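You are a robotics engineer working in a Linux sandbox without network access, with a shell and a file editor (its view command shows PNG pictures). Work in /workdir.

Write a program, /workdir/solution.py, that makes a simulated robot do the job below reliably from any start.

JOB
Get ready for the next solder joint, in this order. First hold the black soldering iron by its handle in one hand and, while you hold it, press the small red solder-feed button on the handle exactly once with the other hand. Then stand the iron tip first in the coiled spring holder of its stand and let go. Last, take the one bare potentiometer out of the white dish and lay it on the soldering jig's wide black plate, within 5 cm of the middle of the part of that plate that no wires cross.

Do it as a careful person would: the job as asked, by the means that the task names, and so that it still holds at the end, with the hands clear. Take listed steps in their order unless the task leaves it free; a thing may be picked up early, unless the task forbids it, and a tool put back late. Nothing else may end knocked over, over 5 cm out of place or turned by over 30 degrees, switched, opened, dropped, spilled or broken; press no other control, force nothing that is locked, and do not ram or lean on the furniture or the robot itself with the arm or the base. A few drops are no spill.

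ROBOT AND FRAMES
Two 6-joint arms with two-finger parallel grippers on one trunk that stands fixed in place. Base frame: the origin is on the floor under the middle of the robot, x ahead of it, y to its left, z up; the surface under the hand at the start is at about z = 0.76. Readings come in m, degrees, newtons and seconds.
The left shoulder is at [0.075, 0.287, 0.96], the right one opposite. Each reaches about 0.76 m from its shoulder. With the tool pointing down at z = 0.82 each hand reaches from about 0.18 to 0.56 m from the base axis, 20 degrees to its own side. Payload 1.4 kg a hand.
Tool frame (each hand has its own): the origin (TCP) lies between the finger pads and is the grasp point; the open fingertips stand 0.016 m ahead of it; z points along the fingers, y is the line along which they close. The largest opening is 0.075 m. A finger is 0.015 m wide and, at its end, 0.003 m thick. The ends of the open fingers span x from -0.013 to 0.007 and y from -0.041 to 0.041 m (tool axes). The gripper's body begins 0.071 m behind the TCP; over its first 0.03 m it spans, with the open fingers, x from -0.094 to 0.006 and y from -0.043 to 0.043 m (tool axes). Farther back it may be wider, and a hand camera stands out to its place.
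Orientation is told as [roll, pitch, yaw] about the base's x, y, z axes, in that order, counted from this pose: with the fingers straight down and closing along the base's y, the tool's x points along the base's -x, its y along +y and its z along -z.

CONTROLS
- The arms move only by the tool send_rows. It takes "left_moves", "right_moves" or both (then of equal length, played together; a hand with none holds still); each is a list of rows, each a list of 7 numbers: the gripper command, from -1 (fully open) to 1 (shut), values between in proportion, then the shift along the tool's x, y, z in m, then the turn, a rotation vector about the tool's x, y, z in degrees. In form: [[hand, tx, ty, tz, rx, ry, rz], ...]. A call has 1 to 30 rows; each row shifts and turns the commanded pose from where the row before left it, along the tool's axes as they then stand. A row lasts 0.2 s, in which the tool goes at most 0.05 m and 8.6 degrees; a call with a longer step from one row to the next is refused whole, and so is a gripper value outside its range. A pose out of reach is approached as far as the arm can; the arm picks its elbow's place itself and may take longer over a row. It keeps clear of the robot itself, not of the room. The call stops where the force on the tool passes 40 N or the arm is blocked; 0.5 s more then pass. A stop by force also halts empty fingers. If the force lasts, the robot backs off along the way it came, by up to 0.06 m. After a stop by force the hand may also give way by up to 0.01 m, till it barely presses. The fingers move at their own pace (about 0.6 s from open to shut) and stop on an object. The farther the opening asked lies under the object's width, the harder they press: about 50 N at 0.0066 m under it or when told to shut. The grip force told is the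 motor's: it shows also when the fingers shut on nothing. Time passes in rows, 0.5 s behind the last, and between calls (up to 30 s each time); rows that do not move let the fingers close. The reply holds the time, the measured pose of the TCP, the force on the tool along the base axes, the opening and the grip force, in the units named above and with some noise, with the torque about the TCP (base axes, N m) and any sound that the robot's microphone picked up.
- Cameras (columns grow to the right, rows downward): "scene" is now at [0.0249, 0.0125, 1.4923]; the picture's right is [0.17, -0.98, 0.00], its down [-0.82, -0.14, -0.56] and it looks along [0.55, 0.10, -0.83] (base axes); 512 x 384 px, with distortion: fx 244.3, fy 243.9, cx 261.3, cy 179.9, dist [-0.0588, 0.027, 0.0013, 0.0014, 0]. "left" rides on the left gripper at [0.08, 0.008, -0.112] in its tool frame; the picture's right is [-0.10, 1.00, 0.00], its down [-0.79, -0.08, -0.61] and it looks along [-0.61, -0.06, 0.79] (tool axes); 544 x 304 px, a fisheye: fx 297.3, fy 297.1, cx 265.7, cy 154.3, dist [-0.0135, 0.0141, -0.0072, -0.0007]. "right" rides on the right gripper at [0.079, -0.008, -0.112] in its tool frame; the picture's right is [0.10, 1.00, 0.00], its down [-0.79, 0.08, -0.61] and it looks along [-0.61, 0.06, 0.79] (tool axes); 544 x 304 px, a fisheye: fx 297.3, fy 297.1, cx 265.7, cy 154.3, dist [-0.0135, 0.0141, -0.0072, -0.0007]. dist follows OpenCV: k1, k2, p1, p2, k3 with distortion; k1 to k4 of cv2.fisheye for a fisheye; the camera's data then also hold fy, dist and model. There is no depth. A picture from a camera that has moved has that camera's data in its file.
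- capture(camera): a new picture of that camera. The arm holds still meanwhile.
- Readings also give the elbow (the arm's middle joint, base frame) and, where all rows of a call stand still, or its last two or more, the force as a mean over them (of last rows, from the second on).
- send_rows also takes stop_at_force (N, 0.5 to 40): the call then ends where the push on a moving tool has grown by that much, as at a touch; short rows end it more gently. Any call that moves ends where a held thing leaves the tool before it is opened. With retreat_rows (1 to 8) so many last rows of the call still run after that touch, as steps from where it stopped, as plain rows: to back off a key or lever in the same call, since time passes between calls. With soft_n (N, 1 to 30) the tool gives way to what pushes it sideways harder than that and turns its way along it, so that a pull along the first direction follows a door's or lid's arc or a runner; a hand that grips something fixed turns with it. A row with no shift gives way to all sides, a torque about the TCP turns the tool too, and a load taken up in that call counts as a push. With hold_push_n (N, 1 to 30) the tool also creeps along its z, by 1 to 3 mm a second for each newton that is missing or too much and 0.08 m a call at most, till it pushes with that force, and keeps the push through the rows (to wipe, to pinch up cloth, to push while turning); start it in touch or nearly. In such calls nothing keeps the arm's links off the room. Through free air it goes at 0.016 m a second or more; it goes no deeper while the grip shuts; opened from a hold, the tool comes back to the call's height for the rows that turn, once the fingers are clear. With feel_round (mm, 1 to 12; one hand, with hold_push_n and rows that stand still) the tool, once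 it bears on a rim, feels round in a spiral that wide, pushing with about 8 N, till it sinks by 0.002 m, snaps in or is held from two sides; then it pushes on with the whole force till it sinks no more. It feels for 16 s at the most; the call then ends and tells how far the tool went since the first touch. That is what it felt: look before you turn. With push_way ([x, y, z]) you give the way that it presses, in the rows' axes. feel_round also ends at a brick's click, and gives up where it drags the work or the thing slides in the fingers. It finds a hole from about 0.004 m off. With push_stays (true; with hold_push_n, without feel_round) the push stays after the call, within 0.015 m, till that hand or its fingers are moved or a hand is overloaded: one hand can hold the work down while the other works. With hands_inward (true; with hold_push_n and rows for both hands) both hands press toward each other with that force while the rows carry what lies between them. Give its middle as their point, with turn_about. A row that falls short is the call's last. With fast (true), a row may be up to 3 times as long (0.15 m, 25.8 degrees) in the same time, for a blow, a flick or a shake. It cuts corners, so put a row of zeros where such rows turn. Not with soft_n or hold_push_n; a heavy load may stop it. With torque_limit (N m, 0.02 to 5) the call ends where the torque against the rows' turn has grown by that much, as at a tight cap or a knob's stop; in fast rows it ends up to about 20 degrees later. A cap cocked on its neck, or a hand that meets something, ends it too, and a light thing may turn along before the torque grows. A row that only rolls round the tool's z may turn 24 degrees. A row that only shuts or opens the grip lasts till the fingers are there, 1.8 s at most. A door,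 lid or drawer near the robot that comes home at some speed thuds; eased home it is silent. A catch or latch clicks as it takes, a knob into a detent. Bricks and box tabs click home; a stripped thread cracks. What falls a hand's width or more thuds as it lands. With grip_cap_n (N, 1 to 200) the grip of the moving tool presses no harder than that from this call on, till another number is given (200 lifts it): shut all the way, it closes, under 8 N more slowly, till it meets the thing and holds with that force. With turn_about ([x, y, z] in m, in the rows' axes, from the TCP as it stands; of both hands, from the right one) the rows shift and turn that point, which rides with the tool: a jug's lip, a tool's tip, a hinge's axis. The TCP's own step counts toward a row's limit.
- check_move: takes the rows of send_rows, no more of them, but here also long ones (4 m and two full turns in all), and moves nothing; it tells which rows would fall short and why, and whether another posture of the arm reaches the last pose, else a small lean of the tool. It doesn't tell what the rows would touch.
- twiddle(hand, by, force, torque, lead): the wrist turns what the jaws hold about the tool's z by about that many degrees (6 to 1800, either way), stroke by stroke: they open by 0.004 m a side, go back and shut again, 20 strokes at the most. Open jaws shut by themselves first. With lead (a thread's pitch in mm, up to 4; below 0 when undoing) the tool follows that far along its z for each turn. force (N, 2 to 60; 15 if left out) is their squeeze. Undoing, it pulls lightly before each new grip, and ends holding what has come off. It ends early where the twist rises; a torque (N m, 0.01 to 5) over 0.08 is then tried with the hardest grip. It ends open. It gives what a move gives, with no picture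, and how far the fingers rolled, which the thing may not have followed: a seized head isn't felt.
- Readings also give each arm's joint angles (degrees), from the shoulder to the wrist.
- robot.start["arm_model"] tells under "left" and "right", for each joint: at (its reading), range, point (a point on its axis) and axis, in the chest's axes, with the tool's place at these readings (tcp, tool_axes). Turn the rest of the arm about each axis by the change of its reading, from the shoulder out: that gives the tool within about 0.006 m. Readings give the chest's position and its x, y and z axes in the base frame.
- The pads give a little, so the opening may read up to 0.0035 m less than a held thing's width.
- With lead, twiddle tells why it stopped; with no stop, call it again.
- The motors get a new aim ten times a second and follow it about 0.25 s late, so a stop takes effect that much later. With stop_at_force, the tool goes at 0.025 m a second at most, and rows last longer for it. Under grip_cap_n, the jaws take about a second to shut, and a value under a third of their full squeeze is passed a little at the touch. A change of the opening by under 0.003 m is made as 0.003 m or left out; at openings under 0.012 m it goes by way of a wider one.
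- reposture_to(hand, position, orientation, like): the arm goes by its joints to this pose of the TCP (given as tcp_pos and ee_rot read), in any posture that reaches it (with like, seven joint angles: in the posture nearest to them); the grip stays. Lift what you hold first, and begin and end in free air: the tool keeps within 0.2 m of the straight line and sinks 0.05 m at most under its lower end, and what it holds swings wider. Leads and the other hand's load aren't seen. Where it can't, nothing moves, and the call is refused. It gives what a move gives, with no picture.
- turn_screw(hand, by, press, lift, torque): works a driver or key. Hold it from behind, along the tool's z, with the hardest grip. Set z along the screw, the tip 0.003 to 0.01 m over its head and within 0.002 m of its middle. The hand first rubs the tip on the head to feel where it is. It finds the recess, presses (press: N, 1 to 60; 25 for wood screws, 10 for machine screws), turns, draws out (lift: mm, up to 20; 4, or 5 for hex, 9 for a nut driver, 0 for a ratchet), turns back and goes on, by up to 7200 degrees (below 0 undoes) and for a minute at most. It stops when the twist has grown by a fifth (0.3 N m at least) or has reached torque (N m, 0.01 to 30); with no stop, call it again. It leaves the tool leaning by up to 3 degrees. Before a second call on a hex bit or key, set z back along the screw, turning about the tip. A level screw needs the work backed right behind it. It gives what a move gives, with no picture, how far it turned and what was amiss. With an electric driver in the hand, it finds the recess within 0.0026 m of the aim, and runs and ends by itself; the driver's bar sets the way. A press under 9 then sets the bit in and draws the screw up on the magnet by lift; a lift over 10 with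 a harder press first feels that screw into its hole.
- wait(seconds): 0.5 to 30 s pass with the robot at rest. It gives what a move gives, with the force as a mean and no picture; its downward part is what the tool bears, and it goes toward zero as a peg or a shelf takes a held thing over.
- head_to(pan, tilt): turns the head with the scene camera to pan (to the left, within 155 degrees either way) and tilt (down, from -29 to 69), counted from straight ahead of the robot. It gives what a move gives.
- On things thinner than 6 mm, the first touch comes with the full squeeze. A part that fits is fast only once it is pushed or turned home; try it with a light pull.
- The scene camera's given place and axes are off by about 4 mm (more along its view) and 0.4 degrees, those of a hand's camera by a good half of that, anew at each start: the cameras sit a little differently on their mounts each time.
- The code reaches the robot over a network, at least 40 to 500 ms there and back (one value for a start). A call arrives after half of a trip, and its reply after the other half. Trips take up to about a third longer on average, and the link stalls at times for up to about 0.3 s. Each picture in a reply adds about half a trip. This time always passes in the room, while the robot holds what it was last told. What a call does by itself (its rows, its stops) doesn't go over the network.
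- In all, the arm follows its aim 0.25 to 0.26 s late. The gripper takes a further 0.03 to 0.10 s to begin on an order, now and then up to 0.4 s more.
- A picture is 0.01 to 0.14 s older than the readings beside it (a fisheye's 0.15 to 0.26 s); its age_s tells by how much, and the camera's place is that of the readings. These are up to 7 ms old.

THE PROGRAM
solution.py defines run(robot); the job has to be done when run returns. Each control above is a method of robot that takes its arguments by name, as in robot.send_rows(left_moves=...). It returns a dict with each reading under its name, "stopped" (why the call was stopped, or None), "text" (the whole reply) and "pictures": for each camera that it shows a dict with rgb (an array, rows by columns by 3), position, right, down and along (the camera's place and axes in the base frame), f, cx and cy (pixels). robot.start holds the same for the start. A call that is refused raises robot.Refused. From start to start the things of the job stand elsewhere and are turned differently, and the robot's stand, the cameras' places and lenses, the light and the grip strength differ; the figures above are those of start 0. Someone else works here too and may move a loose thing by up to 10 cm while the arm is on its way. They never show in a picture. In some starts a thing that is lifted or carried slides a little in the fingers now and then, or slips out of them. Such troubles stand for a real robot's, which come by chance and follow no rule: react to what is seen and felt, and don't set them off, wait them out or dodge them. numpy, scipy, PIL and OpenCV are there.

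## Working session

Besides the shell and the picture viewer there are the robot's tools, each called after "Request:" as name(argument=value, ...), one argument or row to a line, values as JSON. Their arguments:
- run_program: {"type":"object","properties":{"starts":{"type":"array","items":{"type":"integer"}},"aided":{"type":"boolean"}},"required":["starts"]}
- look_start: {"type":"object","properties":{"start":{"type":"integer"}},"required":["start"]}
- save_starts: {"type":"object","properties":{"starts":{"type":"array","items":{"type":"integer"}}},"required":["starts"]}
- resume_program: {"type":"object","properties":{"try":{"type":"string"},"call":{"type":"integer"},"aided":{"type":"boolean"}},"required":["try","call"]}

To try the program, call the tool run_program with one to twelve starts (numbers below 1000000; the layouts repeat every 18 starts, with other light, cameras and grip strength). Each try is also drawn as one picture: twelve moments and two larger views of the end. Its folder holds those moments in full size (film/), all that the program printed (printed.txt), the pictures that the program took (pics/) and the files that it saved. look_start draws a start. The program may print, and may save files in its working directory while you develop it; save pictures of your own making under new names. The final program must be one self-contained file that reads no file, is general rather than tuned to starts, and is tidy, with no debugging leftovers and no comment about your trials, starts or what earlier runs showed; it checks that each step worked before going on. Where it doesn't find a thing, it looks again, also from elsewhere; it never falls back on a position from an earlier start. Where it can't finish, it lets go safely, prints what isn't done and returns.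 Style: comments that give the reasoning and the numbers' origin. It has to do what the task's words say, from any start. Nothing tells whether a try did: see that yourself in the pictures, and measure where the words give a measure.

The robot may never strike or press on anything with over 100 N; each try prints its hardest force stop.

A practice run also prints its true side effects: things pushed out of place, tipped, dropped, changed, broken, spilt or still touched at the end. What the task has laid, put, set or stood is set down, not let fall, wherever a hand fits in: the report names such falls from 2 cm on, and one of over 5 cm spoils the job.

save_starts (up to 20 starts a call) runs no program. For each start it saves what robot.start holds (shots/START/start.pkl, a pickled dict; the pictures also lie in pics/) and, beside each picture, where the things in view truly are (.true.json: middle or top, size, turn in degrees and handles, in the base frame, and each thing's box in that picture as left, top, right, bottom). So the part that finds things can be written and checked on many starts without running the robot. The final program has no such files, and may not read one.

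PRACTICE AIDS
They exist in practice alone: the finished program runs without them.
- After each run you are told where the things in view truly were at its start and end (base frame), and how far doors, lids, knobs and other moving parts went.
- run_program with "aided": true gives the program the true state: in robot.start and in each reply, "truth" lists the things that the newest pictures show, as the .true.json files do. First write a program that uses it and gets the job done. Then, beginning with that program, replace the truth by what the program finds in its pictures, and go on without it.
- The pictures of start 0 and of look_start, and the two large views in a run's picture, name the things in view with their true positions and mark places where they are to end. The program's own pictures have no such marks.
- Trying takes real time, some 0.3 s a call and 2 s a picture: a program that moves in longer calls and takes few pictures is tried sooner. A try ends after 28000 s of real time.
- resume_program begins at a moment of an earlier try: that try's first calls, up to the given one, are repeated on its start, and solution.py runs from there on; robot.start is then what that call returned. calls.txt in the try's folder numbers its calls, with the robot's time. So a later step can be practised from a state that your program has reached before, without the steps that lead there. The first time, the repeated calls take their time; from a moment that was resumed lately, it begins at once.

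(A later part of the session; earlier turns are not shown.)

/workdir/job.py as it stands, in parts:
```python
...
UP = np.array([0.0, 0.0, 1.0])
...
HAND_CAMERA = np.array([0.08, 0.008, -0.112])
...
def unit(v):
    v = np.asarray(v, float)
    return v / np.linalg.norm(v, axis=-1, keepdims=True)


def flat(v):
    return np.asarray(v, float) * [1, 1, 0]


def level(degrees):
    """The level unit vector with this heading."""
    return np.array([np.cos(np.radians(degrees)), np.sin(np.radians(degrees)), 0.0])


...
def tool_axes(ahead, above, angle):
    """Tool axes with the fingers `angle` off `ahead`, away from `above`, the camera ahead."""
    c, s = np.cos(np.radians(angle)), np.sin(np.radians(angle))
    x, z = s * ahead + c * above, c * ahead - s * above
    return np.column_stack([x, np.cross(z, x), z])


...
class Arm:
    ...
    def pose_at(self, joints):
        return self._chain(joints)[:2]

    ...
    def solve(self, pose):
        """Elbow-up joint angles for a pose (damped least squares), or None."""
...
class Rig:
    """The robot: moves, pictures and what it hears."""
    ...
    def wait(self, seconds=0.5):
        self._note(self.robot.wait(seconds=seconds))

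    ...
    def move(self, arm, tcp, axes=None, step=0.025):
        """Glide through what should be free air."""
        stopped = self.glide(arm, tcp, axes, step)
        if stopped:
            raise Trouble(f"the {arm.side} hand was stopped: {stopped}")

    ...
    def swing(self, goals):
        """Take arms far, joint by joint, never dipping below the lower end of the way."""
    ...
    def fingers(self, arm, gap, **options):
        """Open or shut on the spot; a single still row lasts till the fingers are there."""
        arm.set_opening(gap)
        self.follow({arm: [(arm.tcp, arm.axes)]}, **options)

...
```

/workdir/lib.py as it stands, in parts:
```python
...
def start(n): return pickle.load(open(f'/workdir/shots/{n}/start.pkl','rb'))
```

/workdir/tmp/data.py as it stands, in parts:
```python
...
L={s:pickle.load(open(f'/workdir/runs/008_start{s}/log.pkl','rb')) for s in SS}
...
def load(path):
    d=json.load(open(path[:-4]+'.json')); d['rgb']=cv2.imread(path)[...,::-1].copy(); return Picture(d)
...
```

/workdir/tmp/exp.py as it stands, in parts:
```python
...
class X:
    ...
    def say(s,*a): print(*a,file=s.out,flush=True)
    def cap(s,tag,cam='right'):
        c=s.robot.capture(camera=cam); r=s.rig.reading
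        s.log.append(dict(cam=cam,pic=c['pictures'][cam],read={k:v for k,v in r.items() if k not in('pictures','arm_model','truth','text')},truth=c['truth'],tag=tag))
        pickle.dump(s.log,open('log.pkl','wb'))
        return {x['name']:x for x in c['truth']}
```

```bash
cd /workdir && cat src/b_vision.py
```

```text
# ------------------------------------------------------------------------------ vision
# Light and exposure vary, so brightness is only compared by ratios (differences of logs).

def shade(rgb):
    """Log brightness. Green parts black things best from the green mat."""
    return np.log(rgb[..., 1] + 6)


def redness(rgb):
    """About 0 for grey, 0.2 for brass or cardboard, 0.4 and more for the button."""
    red, other = rgb[..., 0], np.maximum(rgb[..., 1], rgb[..., 2])
    return np.maximum(red - other, 0) / (red + other + 12)


def greenness(rgb):
    """About 0 for grey, 0.3 and more for the mat."""
    return (rgb[..., 1] - rgb[..., 0]) / (rgb[..., 1] + rgb[..., 0] + 12)


class TopView:
    """A picture redrawn from above on a level plane, where shapes have their true sizes."""

    def __init__(self, picture, middle, half, z, step):
        self.step = step
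        nx, ny = (np.broadcast_to(half, 2) / step).astype(int)
        x, y = np.mgrid[-nx:nx + 1, -ny:ny + 1] * step
        self.points = np.stack([x + middle[0], y + middle[1], np.full(x.shape, z)], -1)
        self.picture = picture
        self.rgb, free = picture.sample(self.points)
        self.seen = (free > 0.99).astype(np.float32)

    def stencil(self, half, degrees=0.0):
        """Coordinates along and across a heading, from which to cut shapes."""
        n = int(half / self.step) + 1
        x, y = np.mgrid[-n:n + 1, -n:n + 1] * self.step
        c, s, _ = level(degrees)
        return c * x + s * y, c * y - s * x

    def mean(self, image, shape):
        """The image's mean over the shape put at each point; NaN if mostly unseen."""
        kernel = shape.astype(np.float32) / shape.sum()
        total, part = (cv2.filter2D(a.astype(np.float32), -1, kernel,
                                    borderType=cv2.BORDER_CONSTANT)
                       for a in (image * self.seen, self.seen))
        return np.where(part > 0.3, total / np.maximum(part, 0.3), np.nan)

    def ring(self, image, inner, outer, sectors=8):
        """The means over the sectors of a ring round each point."""
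        u, v = self.stencil(outer)
        sector = (np.arctan2(v, u) / (2 * np.pi) * sectors + 0.5) % sectors // 1
        band = within(np.hypot(u, v), inner, outer)
        return np.array([self.mean(image, band & (sector == i)) for i in range(sectors)])

    def disc(self, image, radius):
        return self.mean(image, np.hypot(*self.stencil(radius)) <= radius)

    def middle(self, weight):
        return np.average(self.points.reshape(-1, 3), 0, weight.ravel() + 1e-12)

    def peaks(self, score, least, apart=0.03):
        """The indices of the score's local peaks over `least`, best first."""
        score = np.nan_to_num(score, nan=-9.0).astype(np.float32)
        size = 2 * int(apart / self.step) + 1
        top = (score == cv2.dilate(score, np.ones((size, size)))) & (score > least)
        return sorted(map(tuple, np.argwhere(top)), key=lambda index: -score[index])


def within(values, low, high):
    return (values >= low) & (values <= high)


def bench_view(picture, z, step):
    """All of the bench that an arm can reach."""
    return TopView(picture, (0.47, 0.0), (0.33, 0.56), z, step)


def iron_fit(picture, button, degrees):
    """How well an iron with this button fits each heading; about 1 at best.

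    The handle is black from 0.085 behind the button to 0.018 before it and 0.019 wide, and
    the feed hose adds 0.007 on its left. A bright band and a brass nut lie 0.02 to 0.05 ahead.
    """
    ahead = np.array([level(d) for d in degrees])[:, None, None]
    left = np.cross(UP, ahead)

    def strip(along, across, measure=shade):
        points = (button - UP * BUTTON_OVER_AXIS + ahead * np.array(along)[:, None, None]
                  + left * np.array(across)[:, None])
        rgb, free = picture.sample(points.reshape(len(degrees), -1, 3))
        return np.where(free > 0.99, measure(rgb), np.nan).reshape(points.shape[:-1]).mean(-1)

    def vote(step):
        # The mat is 0.5 brighter than the handle; white paper counts no more than that.
        return np.nan_to_num(np.clip(step / 0.5, -1, 1), nan=0.2).mean(-1)

    handle = np.r_[-0.085:-0.012:0.004, 0.012:0.018:0.003]
    black = strip(handle, [-0.0075, -0.005, -0.002, 0.002, 0.005])
    beside_button = np.fmin(black[:, -3], black[:, -1])[:, None]
    return (-0.5 * vote(np.maximum(strip(handle, [0.0], greenness) - 0.12, 0) * 3)
            + 0.4 * vote(strip(handle, [-0.012, -0.014]) - black)
            + 0.2 * vote(strip(handle, [0.020, 0.023]) - black)
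            + 0.3 * vote(0.5 - 1.5 * abs(black - beside_button))
            + 0.2 * vote(strip([0.023, 0.025, 0.040, 0.044, 0.048], [-0.002, 0.002]) - beside_button))


def find_irons(view, degrees=np.arange(0.0, 360.0, 1.5)):
    """Red spots on black handles in a view at the button's height: (place, heading), best first."""
    red = redness(view.rgb)
    spot = view.disc(red, 0.004) - np.sort(np.nan_to_num(view.ring(red, 0.011, 0.016)), 0)[-3]
    found = []
    for i, j in view.peaks(spot, 0.07, apart=0.012)[:60]:
        n = int(0.011 / view.step)
        near = np.s_[max(i - n, 0):i + n + 1, max(j - n, 0):j + n + 1]
        weight = np.clip(red[near] - red[near].max() / 2, 0, 0.08) * view.seen[near] + 1e-9
        place = np.average(view.points[near].reshape(-1, 3), 0, weight.ravel())
        fit = iron_fit(view.picture, place, degrees)
        best = degrees[np.argmax(fit)]
        # The fit's top is a few degrees wide: take its middle.
        off = (degrees - best + 180) % 360 - 180
        weight = np.clip(fit - fit.max() + 0.06, 0, None) * (abs(off) < 15)
        found.append((fit.max() + min(spot[i, j], 0.3), place, best + np.average(off, 0, weight)))
    return [(place, degrees) for score, place, degrees in sorted(found, key=lambda f: -f[0])
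            if score > 0.9]


def find_mouth(view):
    """The coil's mouth in a view at its height: a very black disc with a lighter rim; or None."""
    brightness = shade(view.rgb)
    rim = np.sort(view.ring(brightness, 0.014, 0.020), 0)[:3].mean(0)
    core = view.disc(brightness, 0.009)
    # It lies 1.8 and more under its rim and 2.7 under the paper; a spool's hole under 1.5.
    black = core < np.percentile(brightness[view.seen > 0], 97) - 1.9
    for index in view.peaks(np.where(black, rim - core, np.nan), 1.2)[:1]:
        near = np.linalg.norm(view.points - view.points[index], axis=-1) < 0.016
        weight = np.clip((rim[index] + core[index]) / 2 - brightness, 0, 0.4) * near
        return view.middle(weight)
    return None


def find_dish(view):
    """The weighing dish: a pale, even floor in a rim of 0.148 by 0.105. (middle, heading) or None."""
    brightness = shade(view.rgb)
    slope = [cv2.Sobel(brightness, -1, *order) / 8 for order in ((0, 1), (1, 0))]
    # White on beige, the rim changes by only 0.04 a step: no edge counts for more.
    rough = np.minimum(np.hypot(*slope) / 0.04, 1)
    pale = brightness - np.percentile(brightness, 95)
    headings, scores = np.arange(0, 180, 7.5), []
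    for degrees in headings:
        u, v = view.stencil(0.1, degrees)
        c, s, _ = level(degrees)
        along, across = (np.minimum(abs(a * slope[0] + b * slope[1]) / 0.04, 1)
                         for a, b in ((c, s), (-s, c)))
        sides = [view.mean(along, (abs(u - end) < 0.006) & (abs(v) < 0.04))
                 for end in (-0.071, 0.071)]
        sides += [view.mean(across, (abs(v - end) < 0.006) & (abs(u) < 0.06))
                  for end in (-0.05, 0.05)]
        floor = (abs(u) < 0.056) & (abs(v) < 0.034)
        score = np.min(sides, 0) - view.mean(rough, floor)
        scores.append(np.where(view.mean(pale, floor) > -0.35, score, -1))
    scores = np.nan_to_num(scores, nan=-1)
    # The rim of a real dish scores 0.4 and more.
    for index in view.peaks(scores.max(0), 0.28)[:1]:
        return view.points[index], headings[scores.argmax(0)[index]]
    return None


def find_pots(picture, middle, half, z=POT_Z):
    """Specks like a bare potentiometer round a place: (place, score), best first.

    Such a speck has edges in all directions within 0.011, even ground round it and no red or
    yellow wire. A hand's camera scores the potentiometer 0.35 and more, the head 0.15 and more.
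    """
    view = TopView(picture, middle, half + 0.025, z, 0.001)
    brightness = cv2.GaussianBlur(shade(view.rgb + 20), (0, 0), 0.8)
    gx, gy = np.gradient(brightness)
    slope = np.hypot(gx, gy) + 1e-9
    edges = np.clip((slope - 0.012) / 0.036, 0, 1) * cv2.erode(view.seen, np.ones((5, 5)))
    one_way = np.hypot(*(view.disc(edges * part / slope ** 2, 0.011)
                         for part in (gx * gx - gy * gy, 2 * gx * gy)))
    round_about = np.sort(np.nan_to_num(view.ring(edges, 0.017, 0.023)), 0)[3:-1].mean(0)
    wires = 12 * view.disc(np.maximum(redness(view.rgb) - 0.1, 0), 0.018)
    score = view.disc(edges, 0.011) - one_way - round_about - wires
    found = []
    for index in view.peaks(score, 0.1, 0.015):
        place = view.middle(edges * (np.linalg.norm(view.points - view.points[index], axis=-1) < 0.014))
        if np.linalg.norm(flat(place - middle)) < half:
            found.append((place, score[index]))
    return found


def find_plate(picture):
    """The middle of the wire-free part of the jig's plate, or None.

    The plate is black, 0.088 by 0.186, with the jig's amber strip beside one long edge.
    """
    view = bench_view(picture, PLATE_Z, 0.004)
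    brightness = shade(view.rgb)
    dark = (brightness < np.percentile(brightness, 95) - 0.55) & (greenness(view.rgb) < 0.15)
    amber = np.clip((view.rgb[..., 0] - view.rgb[..., 2]) / (view.rgb.sum(-1) + 18) / 0.2, 0, 1)
    headings, scores = np.arange(0, 360, 7.5), []
    for degrees in headings:
        u, v = view.stencil(0.15, degrees)
        long, wide = abs(u) < 0.09, abs(v) < 0.044
        scores.append(view.mean(dark, long & wide)
                      - 0.5 * view.mean(dark, long & within(abs(v), 0.048, 0.06))
                      - 0.3 * view.mean(dark, wide & within(abs(u), 0.097, 0.11))
                      + 0.7 * view.mean(amber, long & within(v, 0.072, 0.105)))
    scores = np.nan_to_num(scores, nan=-1)
    # The jig scores about 1.4, other black things without a red or amber neighbour under 1.
    for index in view.peaks(scores.max(0), 1.1):
        middle, ahead = view.points[index], level(headings[scores.argmax(0)[index]])
        along, across = np.arange(-0.093, 0.094, 0.002), np.arange(-0.036, 0.037, 0.003)
        face = middle + along[:, None, None] * ahead + across[:, None] * np.cross(UP, ahead)
        red = redness(picture.sample(face)[0]).mean(1)
        ends = np.r_[along[0], along[red > np.percentile(red, 30) + 0.04], along[-1]]
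        longest = np.argmax(np.diff(ends))
        if np.diff(ends)[longest] > 0.085:
            return middle + ahead * ends[longest:longest + 2].mean()
    return None


def plate_below(picture, place):
    """Whether a hand's camera sees the black plate all round this place."""
    view = TopView(picture, place, 0.022, PLATE_Z, 0.002)
    dark = shade(view.rgb) < np.percentile(shade(picture.rgb), 95) - 0.55
    share = np.average(dark & (greenness(view.rgb) < 0.15), weights=view.seen + 1e-9)
    log("plate share", share, view.seen.mean())
    return share > 0.5


def flow(before, after):
    """By which pixels the room's corners have shifted between two pictures of a hand's camera."""
    # Local contrast alone is compared, since the exposure may have changed.
    a, b = (np.uint8(np.clip(128 + 150 * (cv2.GaussianBlur(x, (0, 0), 1.2)
                                          - cv2.GaussianBlur(x, (0, 0), 8)), 0, 255))
            for x in (shade(before.rgb + 15), shade(after.rgb + 15)))
    room = cv2.erode(np.uint8(before.free), np.ones((21, 21)))
    corners = cv2.goodFeaturesToTrack(a, 60, 0.02, 15, mask=room, blockSize=7)
    if corners is None:
        return np.zeros((1, 2))
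    return (cv2.calcOpticalFlowPyrLK(a, b, corners, None)[0] - corners)[:, 0]


def red_spot(picture, expected, slack):
    """The red blob on a black handle nearest to where the button is expected, as a mask; or None."""
    rgb = cv2.GaussianBlur(picture.rgb, (0, 0), 0.8)
    # The wires are red too, but thin: the opening takes them out.
    red = ((redness(rgb) > 0.24) & (rgb[..., 1] < 1.35 * rgb[..., 2] + 6)).astype(np.uint8)
    red = cv2.morphologyEx(red, cv2.MORPH_OPEN, np.ones((3, 3)))
    count, labels, stats, middles = cv2.connectedComponentsWithStats(red)
    off = np.linalg.norm(middles - picture.pixel(expected), axis=1)
    blobs = [k for k in range(1, count) if stats[k, cv2.CC_STAT_AREA] >= 25 and off[k] < slack]
    return labels == min(blobs, key=lambda k: off[k]) if blobs else None


def pixels_of(mask):
    return np.argwhere(mask)[:, ::-1].astype(float)


# The iron's front, as rods: from and to (m ahead of the button), radius, and how far each
# end lies to the left. They are the handle, nut, barrel, tip, hose and the solder's feed tube.
IRON_RODS = [(-0.08, 0.036, 0.0095, 0, 0), (0.036, 0.050, 0.006, 0, 0),
             (0.050, 0.100, 0.0027, 0, 0), (0.100, 0.113, 0.001, 0, 0),
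             (-0.08, 0.052, 0.003, 0.013, 0.013), (0.052, 0.104, 0.0015, 0.013, 0.003)]


def what_changed(empty, picture, plane):
    """On a grid of points: 1 where something has come into view, -1 where not, 0 if unknown."""
    (then, free), (now, _) = empty.sample(plane), picture.sample(plane)
    then, now = (cv2.GaussianBlur(np.log(rgb + 15), (0, 0), 0.8) for rgb in (then, now))
    # Exposure and the hand's soft shadow change whole rows alike.
    gain = np.median(now - then, axis=1, keepdims=True).astype(np.float32)
    then += cv2.blur(gain, (1, 61)).reshape(-1, 1, 3)
    # A hand's camera may have crept by a pixel, the head's has not.
    slack = np.ones((3, 3) if picture.fisheye else (1, 1))
    change = np.maximum(now - cv2.dilate(then, slack), cv2.erode(then, slack) - now).max(-1)
    change = np.clip((change - 0.14) / 0.08, -1, 1)    # grain stays under 0.08
    # Before black things the black handle changes nothing.
    black = then.max(-1) < np.log(np.percentile(empty.rgb, 95) / 5 + 15)
    return np.where(black & (change < 0), 0.2 * change, change) * (free > 0.99)


def sight_iron(empty, picture, mouth, tip_height, reach, left, length):
    """The upright iron as one camera sees it over the coil.

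    The iron is what has changed since the picture `empty`. Both are redrawn on the upright
    plane through the mouth that faces the camera, and the iron's outline is laid on the change,
    with its tip within `reach` of `tip_height`. Returns the plane's level axis, the iron's offset
    along it at the mouth's height, its lean (m for each m of height), the tip's height over the
    mouth, and how well it matched (1 at best, 0 with no iron).
    """
    step, leans = 0.001, np.arange(-0.36, 0.361, 0.015)
    sight = mouth - picture.place
    across, away = unit(np.cross(sight, UP)), unit(flat(sight))
    steep = -sight[2] / np.linalg.norm(flat(sight))
    # Seen from above, the holding fingers hide more of the iron's length.
    up, side = np.mgrid[-0.012:length - 0.025 * steep:step, -0.03:0.0301:step]
    rods = np.full(up.shape, np.inf)
    for start, end, radius, left_start, left_end in IRON_RODS:
        for s in np.linspace(0, 1, 80):
            off = left * (left_start + s * (left_end - left_start))
            height = TIP_AHEAD - (start + s * (end - start)) + off @ away * steep
            rods = np.minimum(rods, np.hypot(side - off @ across, (up - height) / steep) - radius)
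    # Blur widens the change by about a pixel. A band round the outline has to be unchanged.
    edge = 1.1 * np.linalg.norm(sight) / picture.focal[0]
    outline = np.float32(np.clip((edge - rods) / 0.001, -1, 1) * (rods < edge + 0.006))

    height, side = np.mgrid[tip_height - reach - 0.012:tip_height + reach + length:step,
                            -0.12:0.1201:step]
    change = what_changed(empty, picture, mouth + height[..., None] * UP + side[..., None] * across)
    change = np.float32(change * (height > (MOUTH_RADIUS + 0.003) * steep))    # not the coil
    scores = []
    for lean in leans:
        shear = np.float32([[1, -lean, -lean * height[0, 0] / step - 40], [0, 1, 0]])
        upright = cv2.warpAffine(change, shear, (161, len(change)))
        agreed, known = (cv2.matchTemplate(a, b, cv2.TM_CCORR)[:int(2 * reach / step)]
                         for a, b in ((upright, outline), (abs(upright), abs(outline))))
        scores.append(agreed / (known + 0.05 * abs(outline).sum()))
    scores = np.array(scores)
    top = np.clip(scores - scores.max() + 0.03, 0, None)
    lean, rise, offset = (np.average(grid, weights=top) for grid in np.indices(scores.shape))
    sight_iron.debug = (change, outline, height, scores)
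    return (across, offset * step - 0.05, np.interp(lean, np.arange(len(leans)), leans),
            tip_height - reach + rise * step, scores.max())
```

```bash
cd /workdir && cat tmp/wrapper.py && echo ------- && cat tmp/lab.py && echo ------- && cat tmp/exp.py && echo ------ && cat tmp/e1.py && echo ----- && cat tmp/data.py && echo ----- && cat v && cat tmp/vw.py && cat tmp/ed.py
```

```text
# dev wrapper: runs job.py with logging
import sys, pickle, traceback; sys.path.insert(0,'/workdir')
import numpy as np, job
np.set_printoptions(precision=4,suppress=True,linewidth=200)
class Spy:
    def __init__(s,robot): s._r=robot; s.start=robot.start; s.Refused=robot.Refused; s.last=robot.start; s.log=[]; s.truth=None; s.n=0; s.out=open('dev.txt','w'); s.npic=0
    def __getattr__(s,name):
        def call(**kw):
            r=getattr(s._r,name)(**kw); s.n+=1
            if name=='capture':
                c=kw['camera']; s.truth=r.get('truth')
                s.log.append(dict(cam=c,pic=r['pictures'][c],read={k:v for k,v in s.last.items() if k not in('pictures','arm_model','truth','text')},truth=s.truth,call=s.n,tag=''))
            else:
                s.last=r
                x=[l for l in r['text'].split('\n') if 'heard' in l]
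                if x or r['stopped']: s.say('  *',r['stopped'] or '',x)
            return r
        return call
    def say(s,*a):
        print(f'[c{s.n} p{len(s.log)-1} t{s.last["clock"]}]',*[f'{v:.4g}' if isinstance(v,float) else v for v in a],file=s.out,flush=True)
        if s.log and not s.log[-1]['tag']: s.log[-1]['tag']=str(a[0])
def run(robot):
    spy=Spy(robot); job.log=spy.say; job.print=spy.say
    def debug(rig,tag,*a):
        if tag=='short' and spy.truth: spy.capture(camera='scene'); tag='measure'
        T={t['name']:t for t in reversed(spy.truth or [])}
        if 'soldering iron' in T and 'solder feed button' in T and 'spring holder' in T and tag=='measure':
            i,u=T['soldering iron'],T['solder feed button']; n=-job.unit(u['axis']); B=np.array(u['centre'])-0.011*n; t=B-np.array(i['handles'][0]); t=job.unit(t-n*(t@n))
            M=np.array(T['spring holder']['top'])+[0.002,0.001,0.065]; tip=B+0.114*t
            spy.say('   true ',((B+t*(M[2]-B[2])/t[2])-M)*1000,np.degrees(job.flat(t/t[2])),tip[2]-M[2])
    job.Rig.debug=debug
    try: job.run(spy)
    except Exception: spy.say(traceback.format_exc()); print('CRASH')
    finally: pickle.dump(spy.log,open('log.pkl','wb'))
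-------

# press lab: appended to the wrapper
_run=run
from job import *
run=_run
class Lab(IronJob):
    def _stroke(self, button, axes):
        rig, presser, holder = self.rig, self.rig.left, self.hand
        rng=np.random.default_rng(int(button[0]*1e5)); rel=(button-holder.tcp)@holder.axes; home=holder.tcp,holder.axes
        job.log('joints',presser.joints,holder.joints)
        for k in range(10):
            rows=(17,30,10)[k%3]
            off=np.zeros(2) if k==0 else rng.uniform(-0.004,0.004,2)
            b=holder.tcp+holder.axes@rel+off[0]*axes[:,0]+off[1]*unit(flat(axes[:,2]))
            touch = b + 0.005 * UP - axes @ FLANK, axes
            c0=rig.clicks
            rig.place(presser, *presser.tipped(touch, -0.02)); self.check_hold()
            drop = presser.tcp[2] - touch[0][2] + 0.028; z0=holder.tcp; c1=rig.clicks
            rig.tip(presser, drop, rows); c2=rig.clicks; z1=holder.tcp; l1=presser.tcp
            r=rig.robot.capture(camera='right'); now=[t['now'] for t in r['truth'] if t['name']=='solder feed button']
            rig.tip(presser, -drop - 0.012, 5); c3=rig.clicks
            job.log('stroke',rows,(off*1000).round(1),'clicks',c1-c0,c2-c1,c3-c2,now,'right',((z1-z0)*1000).round(1),'left',((l1-touch[0])*1000).round(1),round(drop*1000),'after',round((presser.tcp-touch[0])[2]*1000))
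            if k<9:
                d=rng.uniform(-0.015,0.015,3)*[1,1,0]
                rig.follow({holder:[(home[0]+d-0.015*UP,home[1])]*2+[(home[0]+d/2-0.008*UP,home[1]),(home[0]-0.002*UP,home[1])]})
        self.presses=1
job.IronJob=Lab
job.PotJob.attempt=lambda self: None
-------
# helpers for resumed experiments
import sys, pickle; sys.path.insert(0,'/workdir')
import numpy as np, job
from job import *
np.set_printoptions(precision=4,suppress=True,linewidth=200)
class R0:
    def __init__(s,robot,start):
        s._r=robot; st=pickle.load(open(f'/workdir/shots/{start}/start.pkl','rb')); s.start={**st,**robot.wait(seconds=0.5),'pictures':st['pictures']}; s.Refused=robot.Refused
    def __getattr__(s,n): return getattr(s._r,n)
class X:
    def __init__(s,robot,start=0):
        s.robot=robot; s.rig=Rig(R0(robot,start)); s.out=open('dev.txt','w'); s.log=[]; s.rig.right.grip=1.0; s.rig.left.grip=1.0
    def say(s,*a): print(*a,file=s.out,flush=True)
    def cap(s,tag,cam='right'):
        c=s.robot.capture(camera=cam); r=s.rig.reading
        s.log.append(dict(cam=cam,pic=c['pictures'][cam],read={k:v for k,v in r.items() if k not in('pictures','arm_model','truth','text')},truth=c['truth'],tag=tag))
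        pickle.dump(s.log,open('log.pkl','wb'))
        return {x['name']:x for x in c['truth']}
------
import sys; sys.path.insert(0,'/workdir/tmp')
from exp import *
def run(robot):
    x=X(robot,47%18); rig=x.rig; h=rig.right; rig.left.grip=-1.0
    def note(tag,cams=('scene','right')):
        T={}
        for c in cams: T.update(x.cap(tag,c))
        g=lambda n,k='centre': np.array(T[n].get(k,T[n].get('top'))) if n in T else None
        x.say(tag,'tcp',h.tcp,'F',rig.reading['right_wrist_force'],'iron',g('soldering iron'),'btn',g('solder feed button'),'holder',g('spring holder'),'sponge',g('tip sponge'))
    rig.move(rig.left,rig.left.tcp+0.06*level(120))
    rig.fingers(h,0.04)
    def spin(d):
        c=h.tcp+0.007*unit(flat(h.axes[:,2])); R=turned(UP,d); rig.move(h,c+R@(h.tcp-c),R@h.axes)
    spin(-20); note('spin20'); spin(-20); note('spin40')
    f=unit(flat(h.axes[:,2]))
    rig.move(h,h.tcp-0.04*f,step=0.008); note('back0')
    rig.move(h,h.tcp-0.06*f,step=0.012); note('back1')
-----
import sys,json,pickle,glob; sys.path.insert(0,'/workdir')
from job import *
from tools import sheet
np.set_printoptions(precision=3,suppress=True,linewidth=170)
SS=[1,2,3,4,5,6,7,9,11,13,15,17]
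L={s:pickle.load(open(f'/workdir/runs/008_start{s}/log.pkl','rb')) for s in SS}
def T(s):
    t=json.load(open(f'/workdir/shots/{s%18}/pics/000_scene.true.json')); t=t['things'] if isinstance(t,dict) else t
    d={}
    for x in t: d.setdefault(x['name'],x)
    h=np.array(d['spring holder']['top'])
    return dict(hold=h,mouth=h+[0,0,0.065],pot=h+[-0.044,0.402,-0.004],plate=h+[-0.184,0.211,0.002],dish=h+[-0.044,0.425,0],btn=np.array(d['solder feed button']['centre']),yaw=d['soldering iron']['yaw'])
def load(path):
    d=json.load(open(path[:-4]+'.json')); d['rgb']=cv2.imread(path)[...,::-1].copy(); return Picture(d)
def pics(run,s=None):
    d=glob.glob(f'/workdir/runs/{run:03d}_start{"*" if s is None else s}')[0]
    return sorted(glob.glob(d+'/pics/*.png'))
def u8(a): return np.clip(a,0,255).astype(np.uint8)
from lib import rpy2R
def P(e):
    pic=Picture(e['pic']); h=e['cam']
    if h!='scene': pic.hide_hand(np.array(e['read'][h+'_tcp_pos']),rpy2R(e['read'][h+'_ee_rot']),e['read'][h+'_finger_gap'])
    return pic
def rlog(run,s=None): return pickle.load(open(glob.glob(f'/workdir/runs/{run:03d}_start{"*" if s is None else s}')[0]+'/log.pkl','rb'))
def show(run,s,idx,out='/workdir/tmp/a.png',cols=3,scale=1,crop=None):
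    M=rlog(run,s); sheet([M[i]['pic']['rgb'] for i in idx],out,cols,scale,crop,[f"{i} {M[i]['cam']} {M[i]['tag']}" for i in idx])
-----
#!/bin/sh
# view dev logs: ./v RUN [grep pattern]
for d in /workdir/runs/$(printf %03d $1)_start*; do echo "== $d"; sed 's/stopped in row.*was asked.*got/force stop/' $d/dev.txt | grep -E "${2:-.}"; done
from data import *
import sys
M=rlog(int(sys.argv[1])); A=[];B=[];lab=[]
for e in M:
    if e['cam']=='scene':
        p=P(e); c=p.pixel(T(int(sys.argv[2]))['mouth']+[-0.02,-0.05,0.13]).astype(int)
        a=cv2.resize(e['pic']['rgb'][c[1]-45:c[1]+45,c[0]-45:c[0]+45].astype(np.float32),None,fx=5,fy=5,interpolation=cv2.INTER_LANCZOS4)
        A.append(u8((np.clip(a,0,255)/np.percentile(a,90))**0.6*255)); lab.append(e['tag'])
    elif e['cam']=='right': B.append(u8((e['pic']['rgb'][:,20:470]/255.)**0.5*300))
sheet(A+B,'a.png',len(A),1,None,lab*2)
def sub(path,old,new):
    s=open(path).read(); assert s.count(old)==1,(path,s.count(old),old[:60]); open(path,'w').write(s.replace(old,new))
def between(path,a,b,new):
    s=open(path).read(); i=s.index(a); j=s.index(b,i) if b else len(s); open(path,'w').write(s[:i]+new+s[j:])
A,B,C,D=['/workdir/src/'+n for n in ('a_geom.py','b_vision.py','c_motion.py','d_job.py')]
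```

```bash
cd /workdir && ls runs | tail -30 && ls runs/031_start47 runs/031_start47/film runs/027_start47 | head -80 && cat runs/031_start47/dev.txt && cat runs/031_start47/printed.txt | head -30
```

```text
022_start38
022_start39
022_start40
022_start41
022_start43
022_start44
022_start47
022_start49
022_start50
022_start52
023_start44
024_start44
025_start36
026_start36
027_start22
027_start25
027_start32
027_start37
027_start39
027_start41
027_start43
027_start44
027_start47
027_start5
027_start50
027_start52
028_start47
029_start47
030_start47
031_start47
runs/027_start47:
calls.txt
dev.txt
film
film.png
log.pkl
pics
printed.txt
solution.py

runs/031_start47:
calls.txt
dev.txt
film
film.png
log.pkl
pics
printed.txt
solution.py

runs/031_start47/film:
00_252s.png
01_253s.png
02_253s.png
03_259s.png
04_259s.png
05_262s.png
06_262s.png
07_265s.png
08_265s.png
09_268s.png
10_268s.png
11_269s.png
spin20 tcp [ 0.5178 -0.0738  0.9266] F [6.4, 1.9, -1.1] iron [ 0.527 -0.065  0.888] btn [ 0.514 -0.064  0.889] holder [ 0.518 -0.062  0.777] sponge None
spin40 tcp [ 0.5164 -0.0718  0.9349] F [-5.8, -5.3, -1.1] iron [ 0.522 -0.066  0.888] btn [ 0.51  -0.066  0.889] holder [ 0.518 -0.062  0.777] sponge None
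back0 tcp [ 0.4791 -0.076   0.9273] F [4.3, 3.0, -0.7] iron [ 0.51  -0.069  0.889] btn [ 0.498 -0.071  0.887] holder [ 0.518 -0.062  0.777] sponge None
back1 tcp [ 0.4198 -0.0805  0.9273] F [5.1, 2.8, -1.0] iron [ 0.493 -0.075  0.889] btn [ 0.482 -0.077  0.884] holder [ 0.517 -0.064  0.779] sponge None
```

View /workdir/start0/pics/000_scene.png

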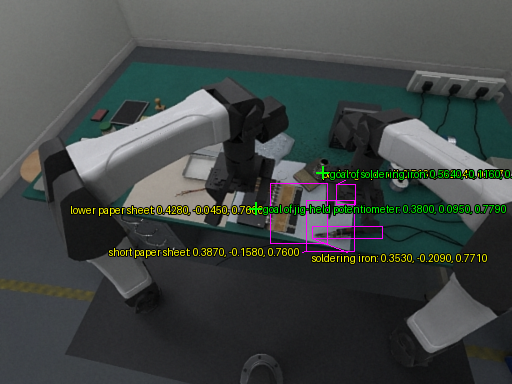

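View /workdir/runs/031_start47/film.png

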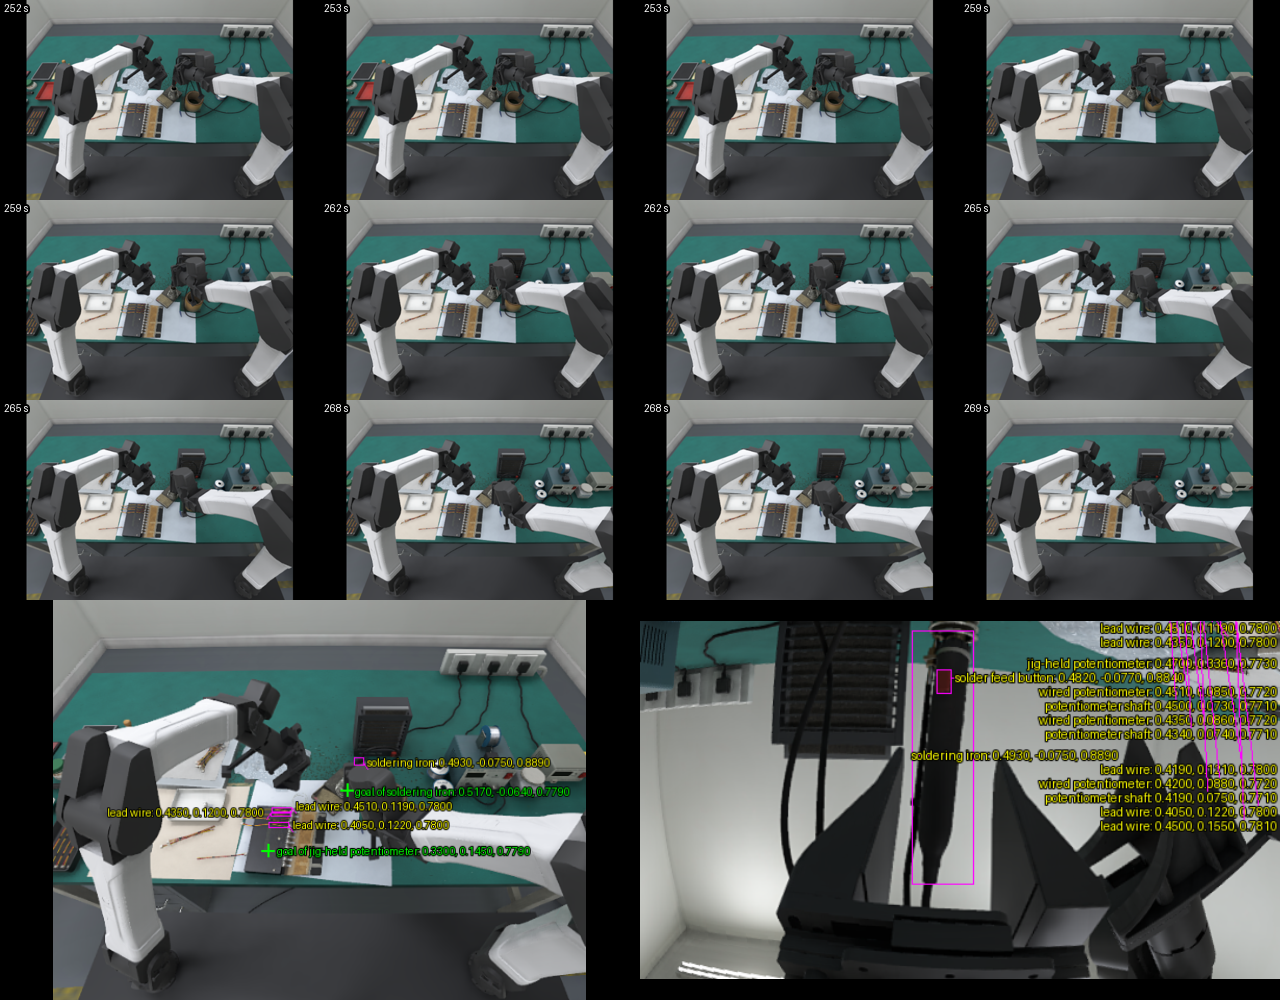

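```bash
cd /workdir/tmp && python vw.py 31 47 && cat ../runs/027_start47/dev.txt | cut -c1-200 | head -70
```

```text
[c4 p1 t4.6] head iron [ 0.2922 -0.1646  0.784 ] 104.7
[c8 p3 t11.0] look iron [ 0.2873 -0.1663  0.784 ] 103
[c12 p5 t15.1] hover iron [ 0.2927 -0.1669  0.784 ] 105
[c26 p5 t31.8] creep [19.9 17.9 15.7 12.8 11.1  9.6  6.8  5.1  2.2  0.6  0.5  0.5]
[c29 p7 t33.7] before grip 0.03727 -0.0005745
[c30 p7 t36.0] gap 0.0256
[c32 p7 t38.7] press at [ 0.35   -0.2027  0.88  ] 80 0
[c36 p9 t42.2] in hand [0.0363 0.0013 0.0089] button [ 0.3553 -0.1666  0.8846]
[c41 p11 t52.9] left sees [ 0.3463 -0.1771  0.8974] [ 0.4251 -0.8204 -0.3822]
[c49 p15 t60.8] hover [-0.079  -3.3016 28.6357] share 0.08642
[c57 p19 t68.1] hover [ 0.7631 -2.2433 30.8199] share 1
[c65 p23 t75.5] hover [ 1.5539  1.2044 27.5187] share 0.09877
[c73 p27 t83.2] hover [ 0.089   0.1038 25.9767] share 0.9806
[c81 p31 t90.6] hover [ 0.3419 -1.2812 29.7318] share 0.3175
[c81 p31 t90.6] joints [ 74.7  34.7 109.9 -32.5 130.4 -74.8] [ -1.2   7.2 127.8  41.8  67.6  99.1]
[c84 p31 t98.3]   *  ['heard: click']
[c86 p32 t100.7] stroke 17 [0. 0.] clicks 0 1 0 [0.0018] right [-0.5  0.2 -0.3] left [-1.1  0.4 -6.5] 48 after 40
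[c89 p32 t110.6]   *  ['heard: click']
[c91 p33 t113.0] stroke 30 [-2.8  2.3] clicks 0 1 0 [0.0013] right [-0.9  0.3 -0.3] left [-1.4  1.1 -6.5] 47 after 36
[c95 p33 t120.2]   *  ['heard: click']
[c97 p34 t122.7] stroke 10 [ 3.8 -2.7] clicks 0 1 0 [0.002] right [-2.2  0.9 -0.3] left [-2.9  1.3 -6.6] 46 after 35
[c100 p34 t129.9]   *  ['heard: click']
[c102 p35 t132.2] stroke 17 [-0.  1.] clicks 0 1 0 [0.002] right [-1.3  0.  -0.2] left [-1.2  3.  -7.4] 50 after 40
[c106 p35 t143.3]   *  ['heard: click']
[c108 p36 t145.6] stroke 30 [-0.  -3.6] clicks 0 1 0 [0.002] right [-2.4  0.9 -0.2] left [-3.8  1.  -5.8] 43 after 38
[c112 p36 t152.7]   *  ['heard: click']
[c114 p37 t155.0] stroke 10 [-1.6 -3.2] clicks 0 1 0 [0.002] right [-1.6  0.2 -0.8] left [-1.8  1.1 -7. ] 47 after 38
[c118 p37 t163.8]   *  ['heard: click']
[c120 p38 t166.4] stroke 17 [-3.2 -3.8] clicks 0 1 0 [0.002] right [-2.9  0.6 -0.6] left [-3.3  3.7 -7.4] 47 after 35
[c124 p38 t177.4]   *  ['heard: click']
[c126 p39 t179.7] stroke 30 [ 2.5 -1.8] clicks 0 1 0 [0.002] right [-1.1  0.4 -0.4] left [-0.1  0.9 -6. ] 49 after 41
[c130 p39 t186.8]   *  ['heard: click']
[c132 p40 t189.1] stroke 10 [3.6 3.7] clicks 0 1 0 [0.002] right [-1.   0.1 -0.6] left [-0.7 -0.1 -6.2] 46 after 39
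[c136 p40 t197.9]   *  ['heard: click']
[c138 p41 t200.5] stroke 17 [ 3.7 -1.9] clicks 0 1 0 [0.002] right [-2.6  0.5 -0.8] left [-2.2  1.  -6.9] 47 after 33
[c143 p42 t211.7] post [0.493  0.02   0.9273] [ 26.3531  36.5487  73.0743  41.4408  59.5669 -42.5061]
[c151 p47 t222.4] upright [ 20.6113  11.0216 104.199   -0.2364  67.6523 -10.0523] [ 20.6155  20.3162 118.6633 -23.9955  67.6548 -10.0489]
[c159 p50 t234.8] measure [20.8 14.7  0. ] [-6.9 -1.5  0. ] 0.05051 match [0.83 0.92] [0.0452 0.0671]
[c159 p50 t234.8]    true  [18.0925 13.8071  0.    ] [-4.4539 -2.0979  0.    ] 0.0473
[c165 p53 t240.8] measure [-3.   3.4  0. ] [-0.7 -0.8  0. ] 0.01306 match [0.8  0.92] [0.0113 0.0192]
[c165 p53 t240.8]    true  [-2.6971  1.2418  0.    ] [ 0.1596 -0.1552  0.    ] 0.017
[c170 p56 t247.2] measure [-4.3  2.9  0. ] [ 1.9 -1.4  0. ] -0.02751 match [0.75 0.9 ] [-0.0291 -0.019 ]
[c170 p56 t247.2]    true  [-3.216  -0.5168  0.    ] [0.557  0.2543 0.    ] -0.0231
[c172 p56 t252.4] short 0.005688 [-1.4, 0.0, 2.7]
[c173 p57 t252.4]    true  [0.509  2.0414 0.    ] [ 0.1596 -0.1552  0.    ] -0.057
[c177 p58 t261.2] stands -0.01724 8.945 -0.08616 -0.07640693
[c180 p60 t263.8] stands 0.04536 15.45 -0.07204 0.37946188
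[c180 p60 t263.8] While pressing the iron's button and standing it in its coil: the iron isn't seen standing in the coil.
[c184 p61 t272.0] head iron [ 0.6569 -0.2169  0.784 ] 261.7
[c184 p61 t272.0] While pressing the iron's button and standing it in its coil: that place is out of reach.
[c186 p62 t273.8] head iron [ 0.6571 -0.2168  0.784 ] 261.9
[c186 p62 t273.8] While pressing the iron's button and standing it in its coil: that place is out of reach.
[c188 p63 t275.8] head iron [ 0.6569 -0.2167  0.784 ] 262
[c188 p63 t275.8] While pressing the iron's button and standing it in its coil: that place is out of reach.
[c190 p64 t277.8] head iron [ 0.6571 -0.2167  0.784 ] 261.7
[c190 p64 t277.8] While pressing the iron's button and standing it in its coil: that place is out of reach.
[c192 p65 t279.7] head iron [ 0.6568 -0.2169  0.784 ] 261.4
[c192 p65 t279.7] While pressing the iron's button and standing it in its coil: that place is out of reach.
[c194 p66 t281.6] head iron [ 0.6568 -0.2168  0.784 ] 261.5
[c194 p66 t281.6] While pressing the iron's button and standing it in its coil: that place is out of reach.
[c195 p66 t283.6] Not done: pressing the iron's button and standing it in its coil, since that place is out of reach.
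```

```bash
cd /workdir/tmp && cat > e2.py <<'EOF'
import sys; sys.path.insert(0,'/workdir/tmp')
from exp import *
def lookpose(rig,target,degrees,down,dist):
    axes=tool_axes(-level(degrees),UP,90+69-down) if False else None
def run(robot):
    x=X(robot,47%18); rig=x.rig; h=rig.right; L=rig.left; L.grip=-1.0
    target=h.tcp+h.axes@[-0.07,0,-0.05]
    x.say(target,h.joints)
    def post(degrees,down,distance):
        axes = tool_axes(-level(degrees), UP, 90 + 90-(down+21+10))
        sight = level(degrees) * np.cos(np.radians(down)) - UP * np.sin(np.radians(down))
        return target - distance * sight - axes @ HAND_CAMERA, axes
    rig.move(L,L.tcp+0.06*level(120)+0.05*UP)
    for d,dn,dist in ((-70,10,0.24),(-45,35,0.24),(-90,30,0.24),(-110,15,0.24)):
        p=post(d,dn,dist); q=L.solve(p); x.say(d,dn,q)
        if q is None: continue
        rig.swing({L:p}); rig.wait(1.0); x.cap(f'{d} {dn}','left')
EOF
cat > chk.py <<'EOF'
from data import *
import pickle
class R: pass
r=R(); r.start=pickle.load(open('/workdir/shots/11/start.pkl','rb')); rig=Rig(r); L=rig.left
target=np.array([0.5,-0.09,1.02])
for d in (-30,-45,-70,-90,-110,-130):
  for dn in (0,10,25,40,55):
    for ang in (10,25):
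        axes = tool_axes(-level(d), UP, 90 + 90-(dn+37.6-ang))
        sight = level(d) * np.cos(np.radians(dn)) - UP * np.sin(np.radians(dn))
        p=(target-0.24*sight-axes@HAND_CAMERA,axes)
        print(d,dn,ang,p[0],axes[:,2],L.solve(p))
EOF
python chk.py | grep -v None
```

```text
-30 0 10 [ 0.406 -0.045  1.039] [ 0.767 -0.443 -0.463] [ 49.998   7.102 103.764   8.23  107.636   9.567]
-30 0 25 [ 0.398 -0.04   1.074] [ 0.845 -0.488 -0.218] [ 52.06   -0.785 116.904 -12.546 111.493   5.052]
-30 10 10 [ 0.41  -0.048  1.057] [ 0.686 -0.396 -0.61 ] [ 48.654  14.133  84.296  30.68  104.671  11.635]
-30 10 25 [ 0.407 -0.046  1.092] [ 0.8   -0.462 -0.384] [ 50.441   4.359  98.595  11.001 108.806   8.147]
-30 25 10 [ 0.422 -0.054  1.081] [ 0.526 -0.304 -0.794] [46.513 38.342 33.815 71.603 99.934 13.247]
-30 25 25 [ 0.427 -0.057  1.116] [ 0.686 -0.396 -0.61 ] [ 47.815  22.079  59.744  47.13  104.019  11.085]
-45 0 10 [ 0.421 -0.022  1.039] [ 0.627 -0.627 -0.463] [ 40.602   4.757 106.732   6.191  86.095  -2.043]
-45 0 25 [ 0.414 -0.016  1.074] [ 0.69  -0.69  -0.218] [ 40.124  -3.535 119.818 -13.633  85.236  -1.066]
-45 10 10 [ 0.424 -0.026  1.057] [ 0.56 -0.56 -0.61] [40.911 11.85  87.444 28.387 86.753 -2.501]
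-45 10 25 [ 0.422 -0.023  1.092] [ 0.653 -0.653 -0.384] [ 40.5     1.886 101.554   9.23   85.837  -1.735]
-45 25 10 [ 0.434 -0.035  1.081] [ 0.429 -0.429 -0.794] [41.396 34.473 40.694 67.486 87.805 -2.868]
-45 25 25 [ 0.438 -0.039  1.116] [ 0.56 -0.56 -0.61] [41.102 19.546 63.583 44.533 86.904 -2.384]
-70 0 10 [0.457 0.005 1.039] [ 0.303 -0.833 -0.463] [ 26.462  13.921  93.967  17.925  52.37  -23.767]
-70 0 25 [0.454 0.014 1.074] [ 0.334 -0.917 -0.218] [ 22.703   6.981 107.344  -6.069  44.169 -13.306]
-70 10 10 [0.459 0.    1.057] [ 0.271 -0.745 -0.61 ] [ 29.025  20.871  74.007  40.703  58.692 -27.926]
-70 10 25 [0.458 0.003 1.092] [ 0.316 -0.868 -0.384] [ 25.636  11.694  88.551  19.975  49.787 -20.602]
-70 25 25 [ 0.465 -0.018  1.116] [ 0.271 -0.745 -0.61 ] [ 30.673  30.372  45.775  58.73   59.854 -26.561]
-90 0 10 [0.492 0.014 1.039] [ 0.    -0.886 -0.463] [ 20.254  34.787  59.937  51.768  33.751 -51.463]
-90 0 25 [0.492 0.023 1.074] [ 0.    -0.976 -0.218] [ 16.037  26.986  75.911  26.052  20.286 -37.161]
-90 10 10 [0.492 0.009 1.057] [ 0.    -0.792 -0.61 ] [ 23.333  47.511  27.823  77.404  43.319 -54.71 ]
-90 10 25 [0.492 0.012 1.092] [ 0.    -0.923 -0.384] [ 19.298  35.138  50.459  55.91   29.382 -47.619]
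```

```bash
cd /workdir/tmp && cat > e2.py <<'EOF'
import sys; sys.path.insert(0,'/workdir/tmp')
from exp import *
def run(robot):
    x=X(robot,47%18); rig=x.rig; h=rig.right; L=rig.left; L.grip=-1.0
    target=np.array([0.5,-0.09,1.01])
    def post(d,dn,dist,ang=25):
        axes = tool_axes(-level(d), UP, 90 + 90-(dn+37.6-ang))
        sight = level(d) * np.cos(np.radians(dn)) - UP * np.sin(np.radians(dn))
        return target-dist*sight-axes@HAND_CAMERA,axes
    def note(tag,cams=('left','right')):
        T={}
        for c in cams: T.update(x.cap(tag,c))
        g=lambda n,k='centre': np.array(T[n].get(k,T[n].get('top'))) if n in T else None
        x.say(tag,'tcp',h.tcp,h.joints,'iron',g('soldering iron'),'btn',g('solder feed button'),'holder',g('spring holder'))
    rig.move(L,L.tcp+0.06*level(120)+0.05*UP)
    for d,dn,dist in ((-45,20,0.3),(-85,0,0.28)):
        p=post(d,dn,dist,15); q=L.solve(p); x.say(d,dn,q)
        if q is None: continue
        rig.swing({L:p}); rig.wait(1.0); x.cap(f'{d} {dn}','left')
    rig.fingers(h,0.042); note('open')
    rig.move(h,h.tcp-0.04*unit(flat(h.axes[:,2])),step=0.008); note('back')
    for k in range(2):
        q=h.joints+[0,0,0,0,0,45]; a=h.pose_at(h.joints); b=h.pose_at(q)
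        rig.move(h,h.tcp+b[0]-a[0]-0.01*unit(flat(h.axes[:,2])),b[1]@a[1].T@h.axes); note('roll')
    rig.move(h,h.tcp-0.08*level(10),step=0.012); note('back2')
EOF
cp e2.py ../solution.py
```

```text
(no output)
```

Request:
resume_program(
  try="027_start47",
  call=173,
  aided=true,
)

```text
start 47: the program ran to its end; ended at 281 s after 23 calls; force stops 0; side effects: feed tube is still touched; picture: runs/032_start47/film.png
truly, at the start (base frame, m): soldering iron middle [0.29, -0.169, 0.771], turned 105.0 degrees; solder feed button middle [0.294, -0.168, 0.782], slid to -0.0 (shut 0.0, open 0.002); spring holder top [0.514, -0.066, 0.777], turned -90.0 degrees; jig-held potentiometer middle [0.47, 0.336, 0.773], turned -90.0 degrees; black jig plate top [0.33, 0.145, 0.779], turned -95.0 degrees; short paper sheet middle [0.337, -0.108, 0.76], its own corners [[0.261, -0.026, 0.76], [0.247, -0.166, 0.761], [0.411, -0.184, 0.76], [0.429, -0.056, 0.76]], 100% lying open; jig-held potentiometer middle [0.295, 0.098, 0.772], turned -95.0 degrees; jig-held potentiometer middle [0.311, 0.096, 0.772], turned -95.0 degrees; lead plug middle [0.327, 0.206, 0.763], turned to -0.1 degrees (shut 0.0, open 100.0); jig-held potentiometer middle [0.326, 0.095, 0.772], turned -95.0 degrees; packing tape roll middle [0.463, -0.174, 0.797], turned -90.0 degrees; potentiometer shaft middle [0.294, 0.086, 0.77], turned to 150.0 degrees (shut 0.0, open 300.0); pen cap middle [0.407, -0.102, 0.763], turned 94.0 degrees; jig-held potentiometer middle [0.342, 0.094, 0.772], turned -95.0 degrees; potentiometer shaft middle [0.31, 0.084, 0.77], turned to 150.0 degrees (shut 0.0, open 300.0); potentiometer shaft middle [0.325, 0.083, 0.77], turned to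 150.0 degrees (shut 0.0, open 300.0)
truly, at the end (base frame, m): soldering iron middle [0.483, -0.098, 0.885], turned 40.0 degrees; solder feed button middle [0.474, -0.103, 0.878], slid to -0.0 (shut 0.0, open 0.002); spring holder top [0.515, -0.067, 0.783], turned -89.0 degrees; jig-held potentiometer middle [0.47, 0.336, 0.773], turned -90.0 degrees; black jig plate top [0.33, 0.145, 0.779], turned -95.0 degrees; packing tape roll middle [0.463, -0.174, 0.797], turned -90.0 degrees; pen cap middle [0.407, -0.102, 0.763], turned 94.0 degrees; short paper sheet middle [0.337, -0.108, 0.76], its own corners [[0.261, -0.026, 0.76], [0.247, -0.166, 0.76], [0.411, -0.185, 0.76], [0.429, -0.056, 0.76]], 100% lying open; tip sponge middle [0.478, -0.024, 0.779]; iron cable middle [0.463, -0.25, 0.835]; lower paper sheet middle [0.378, 0.005, 0.76], its own corners [[0.276, 0.112, 0.76], [0.255, -0.078, 0.761], [0.48, -0.104, 0.76], [0.5, 0.089, 0.76]], 100% lying open; iron stand middle [0.508, -0.052, 0.814], turned -133.0 degrees; solder feed tube middle [0.447, -0.266, 0.832]; circuit board middle [0.467, -0.164, 0.761], turned -97.0 degrees; lead wire middle [0.451, 0.119, 0.78], turned to -0.1 degrees (shut 0.0, open 100.0); potentiometer shaft middle [0.387, 0.077, 0.77], turned to 150.0 degrees (shut 0.0, open 300.0)
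truly, parts that move: solder feed button slides from 0 (shut) to 2 (open) mm: -0 at the start, -0 to -0 on the way, -0 at the end; lead plug turns from 0 (shut) to 100 (open) degrees: -0.1 at the start, -0.1 to -0.1 on the way, -0.1 at the end; potentiometer shaft turns from 0 (shut) to 300 (open) degrees: 150 at the start, 150 to 150 on the way, 150 at the end; potentiometer shaft turns from 0 (shut) to 300 (open) degrees: 150 at the start, 150 to 150 on the way, 150 at the end; potentiometer shaft turns from 0 (shut) to 300 (open) degrees: 150 at the start, 150 to 150 on the way, 150 at the end; potentiometer shaft turns from 0 (shut) to 300 (open) degrees: 150 at the start, 150 to 150 on the way, 150 at the end; potentiometer shaft turns from 0 (shut) to 300 (open) degrees: 150 at the start, 150 to 150 on the way, 150 at the end; lead wire turns from 0 (shut) to 100 (open) degrees: -0 at the start, -0.1 to -0 on the way, -0.1 at the end
```

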